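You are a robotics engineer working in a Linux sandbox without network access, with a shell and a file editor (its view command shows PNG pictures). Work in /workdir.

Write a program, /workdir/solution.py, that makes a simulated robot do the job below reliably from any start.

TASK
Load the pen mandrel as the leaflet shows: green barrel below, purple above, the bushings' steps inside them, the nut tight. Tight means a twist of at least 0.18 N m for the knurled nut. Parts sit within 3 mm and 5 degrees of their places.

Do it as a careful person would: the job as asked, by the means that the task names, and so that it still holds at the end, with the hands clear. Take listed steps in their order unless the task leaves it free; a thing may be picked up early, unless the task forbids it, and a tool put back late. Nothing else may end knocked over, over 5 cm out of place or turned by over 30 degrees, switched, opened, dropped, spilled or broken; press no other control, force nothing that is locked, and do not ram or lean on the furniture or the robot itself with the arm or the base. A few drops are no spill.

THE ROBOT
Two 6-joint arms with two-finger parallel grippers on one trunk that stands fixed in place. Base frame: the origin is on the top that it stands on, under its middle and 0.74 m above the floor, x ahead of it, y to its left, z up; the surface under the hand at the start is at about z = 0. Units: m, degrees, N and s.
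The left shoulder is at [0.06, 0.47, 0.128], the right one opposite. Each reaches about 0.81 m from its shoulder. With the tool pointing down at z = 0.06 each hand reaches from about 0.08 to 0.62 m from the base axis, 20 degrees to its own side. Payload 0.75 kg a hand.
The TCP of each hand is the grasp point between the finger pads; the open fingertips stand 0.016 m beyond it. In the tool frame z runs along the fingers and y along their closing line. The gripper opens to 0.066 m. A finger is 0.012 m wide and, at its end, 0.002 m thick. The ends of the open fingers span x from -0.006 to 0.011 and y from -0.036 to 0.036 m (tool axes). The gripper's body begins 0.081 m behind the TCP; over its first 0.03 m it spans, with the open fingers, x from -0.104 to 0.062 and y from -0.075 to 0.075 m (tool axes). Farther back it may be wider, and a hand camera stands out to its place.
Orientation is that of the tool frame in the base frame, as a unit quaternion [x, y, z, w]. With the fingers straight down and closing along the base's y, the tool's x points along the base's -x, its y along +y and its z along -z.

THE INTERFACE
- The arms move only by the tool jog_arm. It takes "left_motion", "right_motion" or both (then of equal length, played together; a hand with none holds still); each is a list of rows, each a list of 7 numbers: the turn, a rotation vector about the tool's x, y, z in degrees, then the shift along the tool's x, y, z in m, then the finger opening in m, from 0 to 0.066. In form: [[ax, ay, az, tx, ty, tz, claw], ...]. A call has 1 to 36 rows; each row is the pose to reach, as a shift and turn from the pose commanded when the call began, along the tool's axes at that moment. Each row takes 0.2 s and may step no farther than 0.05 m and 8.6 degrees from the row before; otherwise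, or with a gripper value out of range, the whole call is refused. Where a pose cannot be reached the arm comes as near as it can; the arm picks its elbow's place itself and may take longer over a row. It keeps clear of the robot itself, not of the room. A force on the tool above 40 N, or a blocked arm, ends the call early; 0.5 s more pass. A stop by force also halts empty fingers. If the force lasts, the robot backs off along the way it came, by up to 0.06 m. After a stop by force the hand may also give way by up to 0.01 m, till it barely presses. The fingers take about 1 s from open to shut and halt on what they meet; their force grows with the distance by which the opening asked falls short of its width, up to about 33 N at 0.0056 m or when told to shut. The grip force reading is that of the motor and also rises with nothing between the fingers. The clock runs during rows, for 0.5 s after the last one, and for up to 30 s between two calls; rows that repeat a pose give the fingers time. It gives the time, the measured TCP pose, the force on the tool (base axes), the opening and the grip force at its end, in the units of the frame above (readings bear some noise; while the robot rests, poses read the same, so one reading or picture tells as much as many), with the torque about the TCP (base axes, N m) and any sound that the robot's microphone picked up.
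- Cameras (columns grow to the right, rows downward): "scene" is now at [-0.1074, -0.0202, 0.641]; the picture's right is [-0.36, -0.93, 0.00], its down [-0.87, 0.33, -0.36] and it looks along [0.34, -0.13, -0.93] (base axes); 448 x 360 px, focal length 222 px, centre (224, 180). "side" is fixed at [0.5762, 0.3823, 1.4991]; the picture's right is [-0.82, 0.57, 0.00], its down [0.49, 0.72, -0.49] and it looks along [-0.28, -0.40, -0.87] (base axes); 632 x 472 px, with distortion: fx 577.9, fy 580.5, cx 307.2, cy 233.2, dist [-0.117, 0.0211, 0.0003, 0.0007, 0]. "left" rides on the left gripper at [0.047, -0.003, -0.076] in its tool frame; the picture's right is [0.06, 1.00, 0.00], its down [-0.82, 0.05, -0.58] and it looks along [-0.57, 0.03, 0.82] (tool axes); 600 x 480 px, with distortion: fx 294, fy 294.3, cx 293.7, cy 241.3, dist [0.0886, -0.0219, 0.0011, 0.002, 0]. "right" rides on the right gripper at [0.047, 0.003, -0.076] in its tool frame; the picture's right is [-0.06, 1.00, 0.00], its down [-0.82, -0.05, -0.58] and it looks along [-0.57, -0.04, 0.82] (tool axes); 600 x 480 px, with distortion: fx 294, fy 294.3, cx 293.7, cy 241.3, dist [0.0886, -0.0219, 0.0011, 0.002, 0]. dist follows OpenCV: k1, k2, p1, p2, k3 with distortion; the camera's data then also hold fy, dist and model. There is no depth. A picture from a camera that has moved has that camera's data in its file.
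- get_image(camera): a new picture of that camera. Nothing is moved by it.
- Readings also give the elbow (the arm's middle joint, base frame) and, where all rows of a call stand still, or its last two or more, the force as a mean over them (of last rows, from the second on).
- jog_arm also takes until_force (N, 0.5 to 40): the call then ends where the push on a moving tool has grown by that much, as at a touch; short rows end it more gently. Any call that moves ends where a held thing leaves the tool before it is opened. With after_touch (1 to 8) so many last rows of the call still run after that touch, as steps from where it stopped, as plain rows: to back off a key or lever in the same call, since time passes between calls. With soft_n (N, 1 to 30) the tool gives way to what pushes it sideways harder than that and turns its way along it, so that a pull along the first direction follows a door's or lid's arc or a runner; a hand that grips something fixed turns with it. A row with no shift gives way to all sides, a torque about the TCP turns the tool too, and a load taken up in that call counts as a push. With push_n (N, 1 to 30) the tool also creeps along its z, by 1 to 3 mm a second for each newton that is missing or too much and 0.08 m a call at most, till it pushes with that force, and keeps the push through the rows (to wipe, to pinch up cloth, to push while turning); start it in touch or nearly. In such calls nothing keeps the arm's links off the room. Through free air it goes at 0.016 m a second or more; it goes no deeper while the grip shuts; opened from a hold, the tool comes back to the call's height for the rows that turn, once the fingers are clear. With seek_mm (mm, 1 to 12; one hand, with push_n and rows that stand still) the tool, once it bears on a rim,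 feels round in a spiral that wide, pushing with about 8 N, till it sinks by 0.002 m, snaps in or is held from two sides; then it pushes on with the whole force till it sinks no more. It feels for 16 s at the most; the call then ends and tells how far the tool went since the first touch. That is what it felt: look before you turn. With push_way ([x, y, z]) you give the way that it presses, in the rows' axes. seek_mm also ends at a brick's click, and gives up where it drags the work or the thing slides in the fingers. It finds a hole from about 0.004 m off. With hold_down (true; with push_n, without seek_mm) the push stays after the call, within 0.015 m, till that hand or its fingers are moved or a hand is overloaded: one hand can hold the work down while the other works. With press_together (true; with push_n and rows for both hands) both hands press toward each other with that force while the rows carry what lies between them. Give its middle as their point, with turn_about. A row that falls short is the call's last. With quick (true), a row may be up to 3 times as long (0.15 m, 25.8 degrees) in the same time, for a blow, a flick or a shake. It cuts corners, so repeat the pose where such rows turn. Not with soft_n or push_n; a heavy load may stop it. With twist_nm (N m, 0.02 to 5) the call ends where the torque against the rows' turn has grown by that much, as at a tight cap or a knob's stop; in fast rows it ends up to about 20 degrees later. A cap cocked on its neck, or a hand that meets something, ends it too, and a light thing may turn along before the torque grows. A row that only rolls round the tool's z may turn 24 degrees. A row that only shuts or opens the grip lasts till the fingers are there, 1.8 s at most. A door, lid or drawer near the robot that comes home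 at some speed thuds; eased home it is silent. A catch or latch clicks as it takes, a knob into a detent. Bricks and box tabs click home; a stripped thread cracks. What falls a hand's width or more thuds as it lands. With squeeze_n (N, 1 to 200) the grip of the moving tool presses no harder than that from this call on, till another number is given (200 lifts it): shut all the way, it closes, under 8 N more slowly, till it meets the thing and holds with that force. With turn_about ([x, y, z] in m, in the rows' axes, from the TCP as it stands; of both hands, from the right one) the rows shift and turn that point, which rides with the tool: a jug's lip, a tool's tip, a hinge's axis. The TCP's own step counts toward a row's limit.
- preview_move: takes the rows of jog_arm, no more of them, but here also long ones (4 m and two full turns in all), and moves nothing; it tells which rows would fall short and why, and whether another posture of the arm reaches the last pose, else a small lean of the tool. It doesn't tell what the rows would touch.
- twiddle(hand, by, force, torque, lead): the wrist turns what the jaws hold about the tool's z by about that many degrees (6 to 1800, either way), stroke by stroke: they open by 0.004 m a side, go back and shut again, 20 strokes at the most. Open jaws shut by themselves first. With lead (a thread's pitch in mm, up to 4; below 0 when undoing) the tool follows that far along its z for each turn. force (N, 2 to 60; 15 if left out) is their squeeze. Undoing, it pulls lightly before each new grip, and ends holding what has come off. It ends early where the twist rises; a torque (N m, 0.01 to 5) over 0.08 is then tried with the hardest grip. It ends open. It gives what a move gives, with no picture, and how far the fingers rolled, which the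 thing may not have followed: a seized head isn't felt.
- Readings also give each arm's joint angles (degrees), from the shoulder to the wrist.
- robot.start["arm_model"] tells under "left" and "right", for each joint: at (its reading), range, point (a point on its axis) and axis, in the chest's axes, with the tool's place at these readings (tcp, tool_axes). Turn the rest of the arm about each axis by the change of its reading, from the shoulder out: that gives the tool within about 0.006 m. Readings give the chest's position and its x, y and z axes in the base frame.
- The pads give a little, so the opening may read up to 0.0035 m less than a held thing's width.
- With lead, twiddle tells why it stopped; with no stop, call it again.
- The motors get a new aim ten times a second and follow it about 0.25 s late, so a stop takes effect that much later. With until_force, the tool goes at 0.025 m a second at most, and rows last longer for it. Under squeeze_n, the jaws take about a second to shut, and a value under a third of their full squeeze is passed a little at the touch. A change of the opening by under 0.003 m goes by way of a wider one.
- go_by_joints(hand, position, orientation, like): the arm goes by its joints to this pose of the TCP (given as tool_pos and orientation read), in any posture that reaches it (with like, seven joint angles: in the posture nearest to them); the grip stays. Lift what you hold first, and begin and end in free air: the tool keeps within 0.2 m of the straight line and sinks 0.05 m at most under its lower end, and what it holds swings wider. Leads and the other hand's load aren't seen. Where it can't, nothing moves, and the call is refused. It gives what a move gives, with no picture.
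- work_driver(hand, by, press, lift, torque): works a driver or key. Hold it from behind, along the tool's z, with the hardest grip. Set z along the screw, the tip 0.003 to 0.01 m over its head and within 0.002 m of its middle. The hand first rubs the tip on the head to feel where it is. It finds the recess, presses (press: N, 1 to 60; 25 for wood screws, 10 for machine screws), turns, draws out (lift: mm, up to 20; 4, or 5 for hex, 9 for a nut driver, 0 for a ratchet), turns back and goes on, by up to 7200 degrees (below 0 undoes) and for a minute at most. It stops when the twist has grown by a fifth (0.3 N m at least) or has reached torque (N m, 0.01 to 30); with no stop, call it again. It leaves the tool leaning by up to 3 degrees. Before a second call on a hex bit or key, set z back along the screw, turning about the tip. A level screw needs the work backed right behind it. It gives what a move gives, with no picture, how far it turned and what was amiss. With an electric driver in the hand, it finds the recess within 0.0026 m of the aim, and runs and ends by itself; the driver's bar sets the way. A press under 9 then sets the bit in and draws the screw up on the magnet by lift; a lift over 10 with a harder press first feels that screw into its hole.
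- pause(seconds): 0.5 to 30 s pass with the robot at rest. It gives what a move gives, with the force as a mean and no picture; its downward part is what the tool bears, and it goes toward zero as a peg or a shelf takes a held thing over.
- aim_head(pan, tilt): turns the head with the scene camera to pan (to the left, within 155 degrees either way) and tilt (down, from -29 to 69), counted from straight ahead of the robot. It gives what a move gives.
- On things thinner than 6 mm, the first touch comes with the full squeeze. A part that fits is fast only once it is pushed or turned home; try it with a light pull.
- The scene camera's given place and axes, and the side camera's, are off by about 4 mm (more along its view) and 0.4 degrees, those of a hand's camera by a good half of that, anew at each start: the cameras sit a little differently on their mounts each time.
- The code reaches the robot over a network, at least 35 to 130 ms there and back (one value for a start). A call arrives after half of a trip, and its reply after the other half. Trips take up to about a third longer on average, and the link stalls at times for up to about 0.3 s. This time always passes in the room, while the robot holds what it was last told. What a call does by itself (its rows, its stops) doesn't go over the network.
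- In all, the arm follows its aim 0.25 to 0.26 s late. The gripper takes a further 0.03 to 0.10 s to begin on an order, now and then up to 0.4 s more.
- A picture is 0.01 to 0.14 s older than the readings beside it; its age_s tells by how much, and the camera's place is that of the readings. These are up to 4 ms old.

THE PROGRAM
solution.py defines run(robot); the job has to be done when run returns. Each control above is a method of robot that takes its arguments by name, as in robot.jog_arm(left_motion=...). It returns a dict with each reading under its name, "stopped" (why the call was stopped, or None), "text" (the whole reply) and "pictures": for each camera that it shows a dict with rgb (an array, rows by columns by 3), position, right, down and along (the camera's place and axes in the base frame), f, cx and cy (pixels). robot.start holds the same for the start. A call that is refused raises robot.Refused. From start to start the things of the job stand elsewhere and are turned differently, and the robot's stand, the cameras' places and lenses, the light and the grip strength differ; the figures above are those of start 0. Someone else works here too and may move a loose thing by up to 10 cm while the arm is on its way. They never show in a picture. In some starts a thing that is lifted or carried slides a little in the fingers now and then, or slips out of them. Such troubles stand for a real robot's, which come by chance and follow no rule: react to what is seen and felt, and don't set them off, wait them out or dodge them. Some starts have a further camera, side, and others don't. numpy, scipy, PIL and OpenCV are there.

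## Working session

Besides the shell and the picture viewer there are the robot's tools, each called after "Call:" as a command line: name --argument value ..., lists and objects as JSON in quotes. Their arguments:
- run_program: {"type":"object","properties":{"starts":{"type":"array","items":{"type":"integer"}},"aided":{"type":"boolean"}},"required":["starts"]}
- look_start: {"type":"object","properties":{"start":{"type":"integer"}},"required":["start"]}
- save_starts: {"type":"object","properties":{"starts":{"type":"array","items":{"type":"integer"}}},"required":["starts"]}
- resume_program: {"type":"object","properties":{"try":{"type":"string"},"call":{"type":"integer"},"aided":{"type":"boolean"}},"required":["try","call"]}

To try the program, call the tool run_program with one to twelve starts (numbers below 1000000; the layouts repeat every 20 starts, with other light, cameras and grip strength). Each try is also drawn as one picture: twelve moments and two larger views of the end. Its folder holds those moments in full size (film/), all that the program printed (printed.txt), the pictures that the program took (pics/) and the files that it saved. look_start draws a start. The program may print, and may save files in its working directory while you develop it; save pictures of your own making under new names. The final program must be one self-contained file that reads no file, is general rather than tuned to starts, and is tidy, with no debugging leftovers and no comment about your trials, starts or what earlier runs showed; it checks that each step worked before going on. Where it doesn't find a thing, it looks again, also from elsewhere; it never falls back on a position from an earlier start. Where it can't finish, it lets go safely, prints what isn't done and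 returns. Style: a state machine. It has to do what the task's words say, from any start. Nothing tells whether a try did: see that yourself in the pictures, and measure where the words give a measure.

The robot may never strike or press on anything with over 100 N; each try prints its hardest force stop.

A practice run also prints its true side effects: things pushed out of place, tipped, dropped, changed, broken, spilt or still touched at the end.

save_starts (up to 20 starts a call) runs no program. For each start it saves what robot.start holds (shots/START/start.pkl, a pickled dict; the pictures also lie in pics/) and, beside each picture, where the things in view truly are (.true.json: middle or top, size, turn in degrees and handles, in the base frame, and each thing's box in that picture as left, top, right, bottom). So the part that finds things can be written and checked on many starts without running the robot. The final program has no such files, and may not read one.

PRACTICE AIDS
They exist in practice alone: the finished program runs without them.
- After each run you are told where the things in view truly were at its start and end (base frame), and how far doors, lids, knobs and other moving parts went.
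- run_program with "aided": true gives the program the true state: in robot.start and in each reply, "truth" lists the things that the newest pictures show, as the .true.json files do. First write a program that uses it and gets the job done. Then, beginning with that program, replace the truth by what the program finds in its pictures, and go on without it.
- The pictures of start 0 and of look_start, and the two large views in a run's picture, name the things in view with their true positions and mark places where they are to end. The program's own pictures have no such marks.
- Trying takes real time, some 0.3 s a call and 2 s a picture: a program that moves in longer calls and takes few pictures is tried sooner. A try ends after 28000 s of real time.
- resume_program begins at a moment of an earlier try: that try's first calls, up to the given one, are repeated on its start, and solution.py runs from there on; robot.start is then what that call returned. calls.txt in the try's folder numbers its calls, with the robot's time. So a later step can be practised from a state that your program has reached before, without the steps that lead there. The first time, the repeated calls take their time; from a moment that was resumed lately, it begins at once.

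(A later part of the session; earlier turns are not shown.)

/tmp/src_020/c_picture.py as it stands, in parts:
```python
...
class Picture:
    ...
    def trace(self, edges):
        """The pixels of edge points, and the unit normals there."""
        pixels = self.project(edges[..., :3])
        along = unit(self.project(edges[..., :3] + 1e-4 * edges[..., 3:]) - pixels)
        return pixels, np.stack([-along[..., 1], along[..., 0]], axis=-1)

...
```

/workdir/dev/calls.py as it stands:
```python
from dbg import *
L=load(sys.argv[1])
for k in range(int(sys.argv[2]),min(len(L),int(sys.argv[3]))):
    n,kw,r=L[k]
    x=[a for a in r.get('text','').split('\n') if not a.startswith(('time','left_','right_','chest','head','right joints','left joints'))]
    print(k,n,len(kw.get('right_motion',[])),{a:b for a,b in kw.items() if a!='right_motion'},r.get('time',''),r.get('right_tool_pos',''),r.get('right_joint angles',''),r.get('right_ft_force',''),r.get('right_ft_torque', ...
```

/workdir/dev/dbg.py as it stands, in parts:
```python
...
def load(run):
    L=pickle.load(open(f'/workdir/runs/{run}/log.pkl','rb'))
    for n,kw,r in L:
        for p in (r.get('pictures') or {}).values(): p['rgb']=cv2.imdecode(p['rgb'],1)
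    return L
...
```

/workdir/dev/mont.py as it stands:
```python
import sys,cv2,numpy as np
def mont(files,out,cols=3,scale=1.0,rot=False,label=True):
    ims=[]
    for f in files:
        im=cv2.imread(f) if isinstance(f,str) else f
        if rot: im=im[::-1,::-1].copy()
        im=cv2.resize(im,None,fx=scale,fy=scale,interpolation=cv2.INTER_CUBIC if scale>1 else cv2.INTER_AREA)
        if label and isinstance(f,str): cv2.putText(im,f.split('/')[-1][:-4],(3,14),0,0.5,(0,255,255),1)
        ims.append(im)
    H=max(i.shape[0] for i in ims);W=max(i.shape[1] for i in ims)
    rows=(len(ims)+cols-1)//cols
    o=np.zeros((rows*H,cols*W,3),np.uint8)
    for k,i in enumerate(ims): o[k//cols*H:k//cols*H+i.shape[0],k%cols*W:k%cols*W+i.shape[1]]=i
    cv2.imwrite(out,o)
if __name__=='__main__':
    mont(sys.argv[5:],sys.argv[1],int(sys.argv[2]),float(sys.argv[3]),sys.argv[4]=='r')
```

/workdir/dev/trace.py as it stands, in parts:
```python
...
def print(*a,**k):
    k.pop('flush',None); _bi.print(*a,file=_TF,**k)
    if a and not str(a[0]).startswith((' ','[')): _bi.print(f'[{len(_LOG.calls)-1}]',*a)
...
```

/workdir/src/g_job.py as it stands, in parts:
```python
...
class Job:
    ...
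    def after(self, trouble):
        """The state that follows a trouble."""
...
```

Call:
run_program --starts '[89,90,92,93,95,99,105,106]' --aided true

```text
start 89: the program ran to its end; ended at 794 s after 386 calls; force stops 0; side effects: none; picture: runs/022_start89/film.png
truly, at the start (base frame, m): black spacer middle [0.165, -0.12, 0.024], turned 90.0 degrees; green pen barrel middle [0.235, -0.37, 0.041], turned 90.0 degrees; double bushing middle [0.165, 0.0, 0.03], turned 90.0 degrees; purple pen barrel middle [0.235, -0.09, 0.036], turned 90.0 degrees; black spacer middle [0.165, -0.34, 0.024], turned 90.0 degrees; knurled nut middle [0.2, -0.46, 0.023], turned -90.0 degrees; mandrel leaflet middle [0.425, -0.275, 0.133], turned -87.0 degrees; blue t-shirt middle [0.342, 0.233, 0.031]; mandrel stand middle [0.2, -0.23, 0.126], turned -90.0 degrees; red t-shirt middle [0.668, -0.323, 0.031]; mandrel parts board middle [0.2, -0.23, 0.013], turned -90.0 degrees; folded green t-shirt middle [0.095, 0.195, 0.031], turned -89.0 degrees; folded green t-shirt middle [0.105, 0.199, 0.01], turned -91.0 degrees
truly, at the end (base frame, m): black spacer middle [0.165, -0.12, 0.024], turned 90.0 degrees; green pen barrel middle [0.235, -0.37, 0.041], turned 90.0 degrees; double bushing middle [0.165, 0.0, 0.03], turned 90.0 degrees; purple pen barrel middle [0.235, -0.09, 0.036], turned 90.0 degrees; end bushing middle [0.165, -0.06, 0.027], turned 90.0 degrees; black spacer middle [0.2, -0.229, 0.06], turned 138.0 degrees; knurled nut middle [0.2, -0.46, 0.023], turned -90.0 degrees; blue t-shirt middle [0.342, 0.233, 0.031]; mandrel stand middle [0.2, -0.23, 0.126], turned -90.0 degrees; mandrel parts board middle [0.2, -0.23, 0.013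], turned -90.0 degrees; folded green t-shirt middle [0.095, 0.195, 0.031], turned -89.0 degrees; mandrel leaflet middle [0.425, -0.275, 0.133], turned -87.0 degrees; folded green t-shirt middle [0.105, 0.199, 0.01], turned -91.0 degrees
[158] test: dropped
[198] what was taken for the lower end bushing is out of reach
[200] what was taken for the lower end bushing is out of reach
[200] no lower end bushing is to be had
[243] what was taken for the lower end bushing is out of reach
[245] what was taken for the lower end bushing is out of reach
[245] no lower end bushing is to be had
[285] what was taken for the lower end bushing is out of reach
[287] what was taken for the lower end bushing is out of reach
[287] no lower end bushing is to be had
[329] what was taken for the lower end bushing is out of reach
[331] what was taken for the lower end bushing is out of reach
[331] no lower end bushing is to be had
[382] what was taken for the lower end bushing is out of reach
[384] what was taken for the lower end bushing is out of reach
[384] no lower end bushing is to be had
[386] Not done: lower end bushing, green barrel, double bushing, purple barrel, upper end bushing, black spacer, knurled nut

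start 90: the program ran to its end; ended at 1162 s after 626 calls; force stops 5, the hardest at 54 N; side effects: none; picture: runs/022_start90/film.png
truly, at the start (base frame, m): green pen barrel middle [0.235, -0.37, 0.041], turned 90.0 degrees; purple pen barrel middle [0.235, -0.09, 0.036], turned 90.0 degrees; knurled nut middle [0.2, -0.46, 0.023], turned -90.0 degrees; mandrel leaflet middle [0.437, -0.287, 0.133], turned -83.0 degrees; blue t-shirt middle [0.342, 0.233, 0.031]; mandrel stand middle [0.2, -0.23, 0.126], turned -90.0 degrees; mandrel parts board middle [0.2, -0.23, 0.013], turned -90.0 degrees; folded green t-shirt middle [0.095, 0.195, 0.031], turned -89.0 degrees
truly, at the end (base frame, m): black spacer middle [0.189, -0.082, 0.023], turned 126.0 degrees; end bushing middle [0.2, -0.23, 0.08], turned 131.0 degrees; green pen barrel middle [0.2, -0.23, 0.111], turned 80.0 degrees; double bushing middle [0.2, -0.23, 0.145], turned 71.0 degrees; purple pen barrel middle [0.2, -0.23, 0.174], turned 94.0 degrees; black spacer middle [0.2, -0.23, 0.06], turned 138.0 degrees; knurled nut middle [0.2, -0.46, 0.023], turned -90.0 degrees; mandrel stand middle [0.2, -0.23, 0.126], turned -90.0 degrees; blue t-shirt middle [0.342, 0.233, 0.031]; mandrel parts board middle [0.2, -0.23, 0.013], turned -90.0 degrees; mandrel leaflet middle [0.437, -0.287, 0.133], turned -83.0 degrees; folded green t-shirt middle [0.095, 0.195, 0.031], turned -89.0 degrees; folded green t-shirt middle [0.105, 0.199, 0.01], turned -91.0 degrees
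[148] test: dropped
[327] test: dropped
[388] the fingers do not get round the black spacer
[449] the fingers do not get round the black spacer
[506] the fingers do not get round the black spacer
[564] the fingers do not get round the black spacer
[624] the fingers do not get round the black spacer
[626] Not done: black spacer, knurled nut

start 92: the program ran to its end; ended at 531 s after 310 calls; force stops 0; side effects: none; picture: runs/022_start92/film.png
truly, at the start (base frame, m): black spacer middle [0.165, -0.12, 0.024], turned 90.0 degrees; green pen barrel middle [0.235, -0.37, 0.041], turned 90.0 degrees; double bushing middle [0.165, 0.0, 0.03], turned 90.0 degrees; purple pen barrel middle [0.235, -0.09, 0.036], turned 90.0 degrees; end bushing middle [0.165, -0.06, 0.027], turned 90.0 degrees; black spacer middle [0.165, -0.34, 0.024], turned 90.0 degrees; knurled nut middle [0.2, -0.46, 0.023], turned -90.0 degrees; mandrel leaflet middle [0.432, -0.263, 0.133], turned -89.0 degrees; blue t-shirt middle [0.342, 0.233, 0.031]; mandrel stand middle [0.2, -0.23, 0.126], turned -90.0 degrees; red t-shirt middle [0.668, -0.323, 0.031]; mandrel parts board middle [0.2, -0.23, 0.013], turned -90.0 degrees; folded green t-shirt middle [0.095, 0.195, 0.031], turned -89.0 degrees; folded green t-shirt middle [0.105, 0.199, 0.01], turned -91.0 degrees
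truly, at the end (base frame, m): black spacer middle [0.165, -0.12, 0.024], turned 90.0 degrees; end bushing middle [0.201, -0.23, 0.08], turned 132.0 degrees; green pen barrel middle [0.2, -0.23, 0.111], turned 132.0 degrees; double bushing middle [0.2, -0.23, 0.145], turned 71.0 degrees; purple pen barrel middle [0.2, -0.23, 0.174], turned -54.0 degrees; black spacer middle [0.2, -0.23, 0.06], turned 132.0 degrees; knurled nut middle [0.2, -0.46, 0.023], turned -90.0 degrees; mandrel stand middle [0.2, -0.23, 0.126], turned -90.0 degrees; blue t-shirt middle [0.342, 0.233, 0.031]; mandrel parts board middle [0.2, -0.23, 0.013], turned -90.0 degrees; mandrel leaflet middle [0.432, -0.263, 0.133], turned -89.0 degrees; folded green t-shirt middle [0.095, 0.195, 0.031], turned -89.0 degrees; folded green t-shirt middle [0.105, 0.199, 0.01], turned -91.0 degrees
[88] test: dropped
[222] test: dropped
[310] Not done: upper end bushing, black spacer, knurled nut

start 93: the program ran to its end; ended at 466 s after 267 calls; force stops 0; side effects: mandrel barrel0 is still touched; picture: runs/022_start93/film.png
truly, at the start (base frame, m): black spacer middle [0.165, -0.12, 0.024], turned 90.0 degrees; end bushing middle [0.165, -0.4, 0.025], turned 90.0 degrees; green pen barrel middle [0.235, -0.37, 0.041], turned 90.0 degrees; double bushing middle [0.165, 0.0, 0.03], turned 90.0 degrees; purple pen barrel middle [0.235, -0.09, 0.036], turned 90.0 degrees; end bushing middle [0.165, -0.06, 0.027], turned 90.0 degrees; black spacer middle [0.165, -0.34, 0.024], turned 90.0 degrees; knurled nut middle [0.2, -0.46, 0.023], turned -90.0 degrees; mandrel leaflet middle [0.433, -0.316, 0.133], turned -81.0 degrees; blue t-shirt middle [0.342, 0.233, 0.031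]; red t-shirt middle [0.668, -0.323, 0.031]; mandrel stand middle [0.2, -0.23, 0.126], turned -90.0 degrees; mandrel parts board middle [0.2, -0.23, 0.013], turned -90.0 degrees; folded green t-shirt middle [0.095, 0.195, 0.031], turned -89.0 degrees; folded green t-shirt middle [0.105, 0.199, 0.01], turned -91.0 degrees
truly, at the end (base frame, m): black spacer middle [0.165, -0.12, 0.024], turned 90.0 degrees; end bushing middle [0.2, -0.23, 0.081], turned 131.0 degrees; green pen barrel middle [0.19, -0.089, 0.281], turned -10.0 degrees; double bushing middle [0.165, 0.0, 0.03], turned 90.0 degrees; purple pen barrel middle [0.235, -0.09, 0.036], turned 90.0 degrees; end bushing middle [0.165, -0.06, 0.027], turned 90.0 degrees; black spacer middle [0.2, -0.229, 0.06], turned 130.0 degrees; knurled nut middle [0.2, -0.46, 0.023], turned -90.0 degrees; mandrel stand middle [0.2, -0.23, 0.126], turned -90.0 degrees; blue t-shirt middle [0.342, 0.233, 0.031]; mandrel parts board middle [0.2, -0.23, 0.013], turned -90.0 degrees; mandrel leaflet middle [0.433, -0.316, 0.133], turned -81.0 degrees; folded green t-shirt middle [0.095, 0.195, 0.031], turned -89.0 degrees; folded green t-shirt middle [0.105, 0.199, 0.01], turned -91.0 degrees
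[179] test: dropped
[237] the hand did not get where it was sent
[243] the hand did not get where it was sent
[249] the hand did not get where it was sent
[255] the hand did not get where it was sent
[261] the hand did not get where it was sent
[263] the hand did not get where it was sent
[265] the hand did not get where it was sent
[267] the hand did not get where it was sent
[267] Not done: green barrel, double bushing, purple barrel, upper end bushing, black spacer, knurled nut

start 95: the program ran to its end; ended at 930 s after 491 calls; force stops 0; side effects: none; picture: runs/022_start95/film.png
truly, at the start (base frame, m): black spacer middle [0.165, -0.12, 0.024], turned 90.0 degrees; green pen barrel middle [0.235, -0.37, 0.041], turned 90.0 degrees; purple pen barrel middle [0.235, -0.09, 0.036], turned 90.0 degrees; black spacer middle [0.165, -0.34, 0.024], turned 90.0 degrees; knurled nut middle [0.2, -0.46, 0.023], turned -90.0 degrees; mandrel leaflet middle [0.442, -0.3, 0.133], turned -96.0 degrees; blue t-shirt middle [0.342, 0.233, 0.031]; mandrel stand middle [0.2, -0.23, 0.126], turned -90.0 degrees; mandrel parts board middle [0.2, -0.23, 0.013], turned -90.0 degrees; folded green t-shirt middle [0.095, 0.195, 0.031], turned -89.0 degrees
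truly, at the end (base frame, m): green pen barrel middle [0.2, -0.23, 0.111], turned 131.0 degrees; purple pen barrel middle [0.196, -0.081, 0.024], turned 174.0 degrees; end bushing middle [0.165, -0.06, 0.027], turned 90.0 degrees; black spacer middle [0.157, -0.291, 0.025], turned -9.0 degrees; knurled nut middle [0.2, -0.46, 0.023], turned -90.0 degrees; mandrel stand middle [0.2, -0.23, 0.126], turned -90.0 degrees; blue t-shirt middle [0.342, 0.233, 0.031]; mandrel parts board middle [0.2, -0.23, 0.013], turned -90.0 degrees; mandrel leaflet middle [0.442, -0.3, 0.133], turned -96.0 degrees; folded green t-shirt middle [0.095, 0.195, 0.031], turned -89.0 degrees; folded green t-shirt middle [0.105, 0.199, 0.01], turned -91.0 degrees
[39] test: dropped
[83] what was taken for the black spacer is out of reach
[270] test: dropped
[313] what was taken for the purple barrel is out of reach
[313] no purple barrel is to be had
[358] what was taken for the purple barrel is out of reach
[358] no purple barrel is to be had
[401] what was taken for the purple barrel is out of reach
[401] no purple barrel is to be had
[445] what was taken for the purple barrel is out of reach
[445] no purple barrel is to be had
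[489] what was taken for the purple barrel is out of reach
[489] no purple barrel is to be had
[491] Not done: purple barrel, upper end bushing, black spacer, knurled nut

start 99: the program ran to its end; ended at 744 s after 410 calls; force stops 0; side effects: none; picture: runs/022_start99/film.png
truly, at the start (base frame, m): black spacer middle [0.165, -0.12, 0.024], turned 90.0 degrees; green pen barrel middle [0.235, -0.37, 0.041], turned 90.0 degrees; purple pen barrel middle [0.235, -0.09, 0.036], turned 90.0 degrees; black spacer middle [0.165, -0.34, 0.024], turned 90.0 degrees; knurled nut middle [0.2, -0.46, 0.023], turned -90.0 degrees; mandrel leaflet middle [0.413, -0.285, 0.133], turned -91.0 degrees; blue t-shirt middle [0.342, 0.233, 0.031]; red t-shirt middle [0.668, -0.323, 0.031]; mandrel stand middle [0.2, -0.23, 0.126], turned -90.0 degrees; mandrel parts board middle [0.2, -0.23, 0.013], turned -90.0 degrees; folded green t-shirt middle [0.095, 0.195, 0.031], turned -89.0 degrees; folded green t-shirt middle [0.105, 0.199, 0.01], turned -91.0 degrees
truly, at the end (base frame, m): black spacer middle [0.165, -0.12, 0.024], turned 90.0 degrees; end bushing middle [0.152, -0.354, 0.022], turned -150.0 degrees; green pen barrel middle [0.235, -0.37, 0.041], turned 90.0 degrees; double bushing middle [0.165, 0.0, 0.03], turned 90.0 degrees; purple pen barrel middle [0.235, -0.09, 0.036], turned 90.0 degrees; black spacer middle [0.2, -0.229, 0.06], turned 133.0 degrees; knurled nut middle [0.2, -0.46, 0.023], turned -90.0 degrees; mandrel stand middle [0.2, -0.23, 0.126], turned -90.0 degrees; blue t-shirt middle [0.342, 0.233, 0.031]; mandrel parts board middle [0.2, -0.23, 0.013], turned -90.0 degrees; mandrel leaflet middle [0.413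, -0.285, 0.133], turned -91.0 degrees; folded green t-shirt middle [0.095, 0.195, 0.031], turned -89.0 degrees; folded green t-shirt middle [0.105, 0.199, 0.01], turned -91.0 degrees
[144] test: dropped
[182] what was taken for the lower end bushing is out of reach
[196] what was taken for the lower end bushing is out of reach
[196] no lower end bushing is to be had
[249] what was taken for the lower end bushing is out of reach
[249] no lower end bushing is to be had
[287] what was taken for the lower end bushing is out of reach
[301] what was taken for the lower end bushing is out of reach
[301] no lower end bushing is to be had
[355] what was taken for the lower end bushing is out of reach
[355] what was taken for the lower end bushing is out of reach
[355] what was taken for the lower end bushing is out of reach
[355] no lower end bushing is to be had
[408] what was taken for the lower end bushing is out of reach
[408] no lower end bushing is to be had
[410] Not done: lower end bushing, green barrel, double bushing, purple barrel, upper end bushing, black spacer, knurled nut

start 105: the program ran to its end; ended at 551 s after 371 calls; force stops 0; side effects: none; picture: runs/022_start105/film.png
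truly, at the start (base frame, m): black spacer middle [0.165, -0.12, 0.024], turned 90.0 degrees; green pen barrel middle [0.235, -0.37, 0.041], turned 90.0 degrees; purple pen barrel middle [0.235, -0.09, 0.036], turned 90.0 degrees; knurled nut middle [0.2, -0.46, 0.023], turned -90.0 degrees; mandrel leaflet middle [0.429, -0.304, 0.133], turned -82.0 degrees; blue t-shirt middle [0.342, 0.233, 0.031]; red t-shirt middle [0.668, -0.323, 0.031]; mandrel stand middle [0.2, -0.23, 0.126], turned -90.0 degrees; mandrel parts board middle [0.2, -0.23, 0.013], turned -90.0 degrees; folded green t-shirt middle [0.095, 0.195, 0.031], turned -89.0 degrees; folded green t-shirt middle [0.105, 0.199, 0.01], turned -91.0 degrees
truly, at the end (base frame, m): black spacer middle [0.165, -0.12, 0.024], turned 90.0 degrees; end bushing middle [0.199, -0.228, 0.08], turned 97.0 degrees; green pen barrel middle [0.199, -0.228, 0.111], turned 128.0 degrees; double bushing middle [0.199, -0.228, 0.145], turned -162.0 degrees; purple pen barrel middle [0.235, -0.09, 0.036], turned 90.0 degrees; black spacer middle [0.199, -0.228, 0.06], turned -11.0 degrees; knurled nut middle [0.2, -0.46, 0.023], turned -90.0 degrees; mandrel stand middle [0.199, -0.228, 0.126], turned -89.0 degrees; mandrel parts board middle [0.2, -0.23, 0.013], turned -90.0 degrees; blue t-shirt middle [0.342, 0.233, 0.031]; mandrel leaflet middle [0.429, -0.304, 0.133], turned -82.0 degrees; folded green t-shirt middle [0.095, 0.195, 0.031], turned -89.0 degrees; folded green t-shirt middle [0.105, 0.199, 0.01], turned -91.0 degrees
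[52] test: dropped
[297] test: dropped
[371] Not done: purple barrel, upper end bushing, black spacer, knurled nut

start 106: the program ran to its end; ended at 607 s after 292 calls; force stops 0; side effects: none; picture: runs/022_start106/film.png
truly, at the start (base frame, m): black spacer middle [0.165, -0.12, 0.024], turned 90.0 degrees; end bushing middle [0.165, -0.4, 0.025], turned 90.0 degrees; green pen barrel middle [0.235, -0.37, 0.041], turned 90.0 degrees; double bushing middle [0.165, 0.0, 0.03], turned 90.0 degrees; purple pen barrel middle [0.235, -0.09, 0.036], turned 90.0 degrees; end bushing middle [0.165, -0.06, 0.027], turned 90.0 degrees; black spacer middle [0.165, -0.34, 0.024], turned 90.0 degrees; knurled nut middle [0.2, -0.46, 0.023], turned -90.0 degrees; mandrel leaflet middle [0.436, -0.315, 0.133], turned -97.0 degrees; blue t-shirt middle [0.342, 0.233, 0.031]; mandrel stand middle [0.2, -0.23, 0.126], turned -90.0 degrees; red t-shirt middle [0.668, -0.323, 0.031]; mandrel parts board middle [0.2, -0.23, 0.013], turned -90.0 degrees; folded green t-shirt middle [0.095, 0.195, 0.031], turned -89.0 degrees; folded green t-shirt middle [0.105, 0.199, 0.01], turned -91.0 degrees
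truly, at the end (base frame, m): black spacer middle [0.165, -0.12, 0.024], turned 90.0 degrees; end bushing middle [0.188, -0.389, 0.025], turned 96.0 degrees; green pen barrel middle [0.235, -0.37, 0.041], turned 90.0 degrees; double bushing middle [0.165, 0.0, 0.03], turned 90.0 degrees; purple pen barrel middle [0.235, -0.09, 0.036], turned 90.0 degrees; end bushing middle [0.165, -0.06, 0.027], turned 90.0 degrees; black spacer middle [0.2, -0.23, 0.06], turned 133.0 degrees; knurled nut middle [0.2, -0.46, 0.023], turned -90.0 degrees; blue t-shirt middle [0.342, 0.233, 0.031]; mandrel stand middle [0.2, -0.23, 0.126], turned -90.0 degrees; mandrel parts board middle [0.2, -0.23, 0.013], turned -90.0 degrees; folded green t-shirt middle [0.095, 0.195, 0.031], turned -89.0 degrees; folded green t-shirt middle [0.105, 0.199, 0.01], turned -91.0 degrees; mandrel leaflet middle [0.436, -0.315, 0.133], turned -97.0 degrees
[93] test: dropped
[128] what was taken for the lower end bushing is out of reach
[128] what was taken for the lower end bushing is out of reach
[128] no lower end bushing is to be had
[165] what was taken for the lower end bushing is out of reach
[165] no lower end bushing is to be had
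[201] what was taken for the lower end bushing is out of reach
[208] the lower end bushing is not between the fingers
[244] what was taken for the lower end bushing is out of reach
[244] no lower end bushing is to be had
[290] what was taken for the lower end bushing is out of reach
[290] no lower end bushing is to be had
[292] Not done: lower end bushing, green barrel, double bushing, purple barrel, upper end bushing, black spacer, knurled nut
```

```bash
cd /workdir && cat > dev/after.sh <<'E'
# usage: after.sh run nth-drop lines
awk -v k=$2 '/TEST drop/{n++} n==k{print}' runs/$1/trace.txt | grep -v "scene Scene\|recover\|get_clear\|take_stock\|   rod \|squeeze_n\|until_force': 18\|truth\|rise \|choose\|approach \|test: dr\|thud\|what was taken\|r_read" | awk '!/^       \[/ || /L-?[0-9]/ || ENVIRON["ALL"]' | cut -c1-${W:-190} | head -$3
E
for a in "022_start90 2 26" "022_start93 1 32" "022_start95 2 5"; do echo "=== $a"; W=260 bash dev/after.sh $a; done; for a in "022_start106 1 14" "022_start89 1 12" "022_start99 1 13"; do echo "=== $a"; ALL=1 bash dev/after.sh $a | grep -v "purple\|green\|nut'"; done
```

```text
=== 022_start90 2 26
  TEST drop black spacer [ 0.163  -0.1079  0.1809]
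[331] t=557.5 search black spacer
       [ 0.1857 -0.0753  0.0231] L37 {'black spacer': 0.65}
      hold swing 180 lean -30 edge -0.5 LIES 145
      locate black spacer 0.86 by [-0.7  1.   0.3]
[378] t=654.9 pick_up black spacer
      locate black spacer 0.76 by [ 0.2 -0.1  0.2]
      settle False [-0.8  0.2  0.6 -5.5 -1.7 -3.9]
the fingers do not get round the black spacer
   [389] {} p [ 0.1846 -0.079   0.0365] f [0.2, 1.9, 0.9] tz -0.06 w 0.0336 ['stopped in row 1 (right hand): the force on the tool passed its limit at 54 N (the readings are from after the stop); the commanded pose is now the measured one']
[393] t=678.4 search black spacer
       [ 0.1851 -0.0747  0.0231] L37 {'black spacer': 0.65}
      hold swing 180 lean -30 edge -0.5 LIES 145
      locate black spacer 0.85 by [-0.3  0.3  0.4]
[439] t=777.1 pick_up black spacer
      locate black spacer 0.76 by [ 0.3 -0.2  0.1]
      settle False [-0.6  0.2  0.8 -4.9 -1.3 -3.9]
the fingers do not get round the black spacer
   [450] {} p [ 0.1849 -0.0807  0.0367] f [-0.1, -2.2, 0.8] tz 0.08 w 0.0332 ['stopped in row 1 (right hand): the force on the tool passed its limit at 50 N (the readings are from after the stop); the commanded pose is now the measured one']
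[454] t=800.6 search black spacer
       [ 0.1852 -0.0754  0.0231] L37 {'black spacer': 0.66}
       [ 0.3595 -0.2635  0.0091] L70 {'black spacer': 0.38}
      hold swing 180 lean -30 edge -0.5 LIES 145
      locate black spacer 0.86 by [-0.3  1.   0.3]
[498] t=896.5 pick_up black spacer
      locate black spacer 0.76 by [-0.2  0.1  0.1]
=== 022_start93 1 32
  TEST drop green barrel [ 0.2417 -0.3651  0.1775]
[183] t=223.8 search green barrel
       [ 0.2272 -0.3305  0.0242] L76 {'green barrel': 0.62}
      hold swing 180 lean 0 edge -0.5 LIES -144
      locate green barrel 0.79 by [-0.7  0.6  0.6]
[225] t=339.9 pick_up green barrel
      locate green barrel 0.74 by [0.3 0.2 0.2]
      settle True [ 0.1  0.1 -0.3  0.2  0.5  0.6]
[231] t=348.2 carry green barrel
[231] t=348.2 lay_out green barrel
[234] t=348.2 put_down green barrel
   [237] {} p [ 0.1884 -0.0913  0.2892] f [-1.4, -4.1, -4.4] tz 0.04 w 0.0198 ['right hand out of reach, approached as far as the arm can: row 6 (row 6: joint 6 at its end (1 is at the shoulder); short by 0.002 m and 9.0 degrees)']
the hand did not get where it was sent
[238] t=365.8 carry green barrel
[238] t=365.8 lay_out green barrel
[241] t=365.8 put_down green barrel
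   [243] {} p [ 0.1892 -0.0892  0.2935] f [-1.9, -4.6, -1.9] tz 0.05 w 0.0198 ['right hand out of reach, approached as far as the arm can: row 29 (row 29: joint 6 at its end (1 is at the shoulder); short by 0.002 m and 9.0 degrees)']
the hand did not get where it was sent
[244] t=381.2 carry green barrel
[244] t=381.2 lay_out green barrel
[247] t=381.2 put_down green barrel
   [249] {} p [ 0.1905 -0.0895  0.2935] f [-0.4, 2.1, 1.7] tz -0.01 w 0.0198 ['right hand out of reach, approached as far as the arm can: row 29 (row 29: joint 6 at its end (1 is at the shoulder); short by 0.002 m and 9.0 degrees)']
the hand did not get where it was sent
[250] t=396.6 carry green barrel
[250] t=396.6 lay_out green barrel
[253] t=396.6 put_down green barrel
   [255] {} p [ 0.1916 -0.0903  0.2949] f [0.5, 1.9, 2.6] tz 0.02 w 0.0198 ['right hand out of reach, approached as far as the arm can: row 29 (row 29: joint 6 at its end (1 is at the shoulder); short by 0.002 m and 9.0 degrees)']
the hand did not get where it was sent
[256] t=411.8 carry green barrel
[256] t=411.8 lay_out green barrel
[259] t=411.8 put_down green barrel
   [261] {} p [ 0.1904 -0.0907  0.2936] f [-3.4, -7.8, -5.7] tz 0.08 w 0.0198 ['right hand out of reach, approached as far as the arm can: row 29 (row 29: joint 6 at its end (1 is at the shoulder); short by 0.002 m and 9.0 degrees)']
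=== 022_start95 2 5
  TEST drop purple barrel [ 0.2365 -0.0986  0.1566]
[274] t=457.8 search purple barrel
       [ 0.1999 -0.0826  0.0242] L83 {'purple barrel': 0.51, 'knurled nut': 0.08}
      NO HOLD swing 180 lean 15 edge -0.5 LIES -167
no purple barrel is to be had
=== 022_start106 1 14
  TEST drop lower end bushing [ 0.1773 -0.384   0.1577]
[97] t=150.4 search lower end bushing
       [ 0.1808 -0.3874  0.0245]  {'lower end bushing': 0.75, 'upper end bushing': 0.71, 'double bushing': 0.67, 'black spacer': 0.46}
       [ 0.1551 -0.1172  0.024 ]  {'black spacer': 0.7, 'upper end bushing': 0.47, 'lower end bushing': 0.45, 'double bushing': 0.43}
       [ 0.154  -0.0565  0.0265]  {'upper end bushing': 0.65, 'double bushing': 0.58, 'lower end bushing': 0.53, 'black spacer': 0.48}
       [0.1535 0.0038 0.03  ]  {'double bushing': 0.54, 'lower end bushing': 0.49, 'upper end bushing': 0.48, 'black spacer': 0.42}
       [ 0.3518 -0.2645  0.01  ]  {'black spacer': 0.37}
       [ 0.1808 -0.3874  0.0245]  {'lower end bushing': 0.75, 'upper end bushing': 0.71, 'double bushing': 0.67, 'black spacer': 0.46}
       [ 0.1551 -0.1172  0.024 ]  {'black spacer': 0.7, 'upper end bushing': 0.47, 'lower end bushing': 0.45, 'double bushing': 0.43}
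=== 022_start89 1 12
  TEST drop lower end bushing [ 0.1829 -0.3869  0.1786]
[162] t=173.0 search lower end bushing
       [ 0.1606 -0.1228  0.024 ]  {'black spacer': 0.72, 'upper end bushing': 0.47, 'lower end bushing': 0.46, 'double bushing': 0.44}
       [ 0.161  -0.0624  0.0265]  {'upper end bushing': 0.65, 'double bushing': 0.58, 'lower end bushing': 0.52, 'black spacer': 0.51}
       [ 0.1618 -0.0011  0.03  ]  {'double bushing': 0.57, 'upper end bushing': 0.51, 'lower end bushing': 0.49, 'black spacer': 0.41}
       [ 0.1898 -0.3815  0.024 ]  {'black spacer': 0.41, 'upper end bushing': 0.39, 'lower end bushing': 0.39, 'double bushing': 0.35}
       [ 0.1606 -0.1228  0.024 ]  {'black spacer': 0.72, 'upper end bushing': 0.47, 'lower end bushing': 0.46, 'double bushing': 0.44}
=== 022_start99 1 13
  TEST drop lower end bushing [ 0.1899 -0.3905  0.1582]
[148] t=166.2 search lower end bushing
       [ 0.1719 -0.121   0.024 ]  {'black spacer': 0.72, 'upper end bushing': 0.47, 'lower end bushing': 0.45, 'double bushing': 0.44}
       [ 0.1732 -0.0609  0.0265]  {'upper end bushing': 0.71, 'double bushing': 0.61, 'lower end bushing': 0.55, 'black spacer': 0.52}
       [ 0.1733 -0.0007  0.03  ]  {'double bushing': 0.54, 'upper end bushing': 0.5, 'lower end bushing': 0.47, 'black spacer': 0.4}
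       [ 0.1719 -0.121   0.024 ]  {'black spacer': 0.72, 'upper end bushing': 0.47, 'lower end bushing': 0.45, 'double bushing': 0.44}
       [ 0.1732 -0.0609  0.0265]  {'upper end bushing': 0.71, 'double bushing': 0.61, 'lower end bushing': 0.55, 'black spacer': 0.52}
```

```bash
cd /workdir && for a in "022_start106 1 75" "022_start89 1 24" "022_start99 1 24"; do echo "=== $a"; ALL=1 bash dev/after.sh $a | grep -v "purple\|green\|nut'\|-0\.1[12]\|-0\.0[056]\| 0\.00" | uniq; done; cd dev; python - <<'E'
from dbg import *
for run,k0 in (('022_start89',162),('022_start99',148),('022_start106',97)):
    L=load(run); seen=set()
    for n,kw,r in L[k0:]:
        for t in r.get('truth') or []:
            if t['name']=='end bushing' and t['centre'][1]<-.2: seen.add((tuple(t['centre']),t['yaw'],t['tilt']))
    print(run,seen)
E
python calls.py 022_start90 378 390 | cut -c1-200
```

```text
=== 022_start106 1 75
  TEST drop lower end bushing [ 0.1773 -0.384   0.1577]
[97] t=150.4 search lower end bushing
       [ 0.1808 -0.3874  0.0245]  {'lower end bushing': 0.75, 'upper end bushing': 0.71, 'double bushing': 0.67, 'black spacer': 0.46}
       [ 0.3518 -0.2645  0.01  ]  {'black spacer': 0.37}
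       [ 0.1808 -0.3874  0.0245]  {'lower end bushing': 0.75, 'upper end bushing': 0.71, 'double bushing': 0.67, 'black spacer': 0.46}
       [ 0.3518 -0.2645  0.01  ]  {'black spacer': 0.37}
      NO HOLD swing 12 lean -16 edge 5.0 
      NO HOLD swing 180 lean 15 edge -0.5 LIES 46
no lower end bushing is to be had
[132] t=225.5 search lower end bushing
       [ 0.1808 -0.3885  0.0245]  {'lower end bushing': 0.75, 'upper end bushing': 0.69, 'double bushing': 0.62, 'black spacer': 0.37}
       [ 0.3528 -0.2634  0.01  ]  {'black spacer': 0.37}
       [ 0.3602 -0.1496  0.01  ]  {'black spacer': 0.37}
       [ 0.1808 -0.3885  0.0245]  {'lower end bushing': 0.75, 'upper end bushing': 0.69, 'double bushing': 0.62, 'black spacer': 0.37}
       [ 0.3528 -0.2634  0.01  ]  {'black spacer': 0.37}
       [ 0.3602 -0.1496  0.01  ]  {'black spacer': 0.37}
      NO HOLD swing 12 lean -16 edge 5.0 
no lower end bushing is to be had
[170] t=317.3 search lower end bushing
       [ 0.1815 -0.3874  0.0245]  {'lower end bushing': 0.77, 'upper end bushing': 0.73, 'double bushing': 0.67, 'black spacer': 0.49}
      NO HOLD swing 12 lean -16 edge 5.0 
      hold swing 0 lean 0 edge 0.0 
      locate lower end bushing 0.65 by [-1.4 -0.8  0.1]
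      locate double bushing 0.68 by [-1.3  2.1  0.1]
      locate upper end bushing 0.63 by [-1.4 -0.8 -0.4]
      locate black spacer 0.48 by [-0.5 -0.4 -0.2]
[204] t=388.9 pick_up lower end bushing
      locate lower end bushing 0.41 by [2.6 3.8 0.1]
      settle True [ 0.1 -0.1 -0.1  0.6  0.1  0.8]
the lower end bushing is not between the fingers
[212] t=403.0 search lower end bushing
       [ 0.1808 -0.3881  0.0245]  {'lower end bushing': 0.74, 'upper end bushing': 0.68, 'double bushing': 0.64, 'black spacer': 0.51}
=== 022_start89 1 24
  TEST drop lower end bushing [ 0.1829 -0.3869  0.1786]
[162] t=173.0 search lower end bushing
       [ 0.1898 -0.3815  0.024 ]  {'black spacer': 0.41, 'upper end bushing': 0.39, 'lower end bushing': 0.39, 'double bushing': 0.35}
       [ 0.2271 -0.2724  0.0237] L-44 {'lower end bushing': 0.39, 'black spacer': 0.08, 'upper end bushing': 0.08}
       [ 0.1931 -0.3794  0.0217] L36 {'lower end bushing': 0.37, 'upper end bushing': 0.34, 'black spacer': 0.34, 'double bushing': 0.32}
      NO HOLD swing 180 lean 15 edge -0.5 LIES 86
      NO HOLD swing 180 lean -15 edge -0.5 LIES -178
no lower end bushing is to be had
[204] t=291.5 search lower end bushing
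=== 022_start99 1 24
  TEST drop lower end bushing [ 0.1899 -0.3905  0.1582]
[148] t=166.2 search lower end bushing
       [ 0.1584 -0.2062  0.0237] L150 {'lower end bushing': 0.49}
       [ 0.1563 -0.3557  0.0217] L-60 {'lower end bushing': 0.4, 'double bushing': 0.31, 'upper end bushing': 0.31, 'black spacer': 0.29}
       [ 0.3361 -0.2506  0.01  ]  {'black spacer': 0.36}
      NO HOLD swing 180 lean 15 edge -0.5 LIES -100
      NO HOLD swing 0 lean -15 edge -0.5 LIES -110
no lower end bushing is to be had
[200] t=278.4 search lower end bushing
022_start89 {((0.201, -0.375, 0.022), 127.0, 90)}
022_start99 {((0.152, -0.354, 0.022), -150.0, 90)}
022_start106 {((0.188, -0.389, 0.025), 96.0, 0)}
378 get_image 0 {'camera': 'right'}      
379 jog_arm 5 {} 657.2 [0.187, -0.0816, 0.0399] [82.9, 10.1, 0.0, 122.5, -44.7, 33.7, -103.8] [0.4, 1.5, 2.7] [-0.14, -0.05, -0.16] []
380 get_image 0 {'camera': 'right'}      
381 jog_arm 1 {} 658.5 [0.1878, -0.0814, 0.0328] [82.8, 10.9, 0.0, 123.2, -47.1, 32.1, -100.6] [-0.7, -2.5, 11.9] [0.03, 0.08, -0.04] []
382 jog_arm 1 {} 659.4 [0.1878, -0.0818, 0.0325] [82.8, 10.8, 0.0, 123.6, -48.2, 31.7, -98.8] [3.2, 2.2, 10.7] [0.28, 0.01, 0.03] []
383 jog_arm 1 {} 660.3 [0.188, -0.082, 0.0324] [82.7, 10.8, 0.0, 123.6, -47.9, 31.7, -99.1] [7.6, 5.2, 11.9] [0.52, 0.18, -0.1] []
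384 jog_arm 1 {} 661.1 [0.1881, -0.0821, 0.0323] [82.7, 10.8, 0.0, 123.6, -47.8, 31.7, -99.2] [9.3, 5.1, 16.2] [0.59, 0.28, -0.16] []
385 jog_arm 1 {} 662.0 [0.1883, -0.0822, 0.0323] [82.6, 10.8, 0.0, 123.5, -47.4, 31.8, -99.9] [12.7, 7.3, 15.1] [0.77, 0.06, -0.07] []
386 jog_arm 1 {} 662.8 [0.1885, -0.0824, 0.0323] [82.6, 10.8, 0.0, 123.5, -47.4, 31.9, -99.9] [16.3, 11.4, 17.2] [0.85, 0.32, -0.25] []
387 jog_arm 1 {} 663.7 [0.1885, -0.0824, 0.0323] [82.7, 10.8, 0.0, 123.5, -47.5, 31.9, -99.9] [18.0, 14.1, 21.9] [0.62, 0.22, -0.49] []
388 jog_arm 1 {} 664.5 [0.1883, -0.0823, 0.0322] [82.7, 10.8, 0.0, 123.5, -47.7, 31.9, -99.8] [18.8, 10.2, 26.6] [0.81, 0.26, -0.28] []
389 jog_arm 3 {} 665.5 [0.1886, -0.0838, 0.0326] [82.8, 10.8, 0.0, 123.5, -47.6, 32.6, -100.0] [0.2, 1.9, 0.9] [-0.11, -0.04, -0.06] ['stops so far: 1, the hardest at 54 N', 'stopped in row 1 (right h
```

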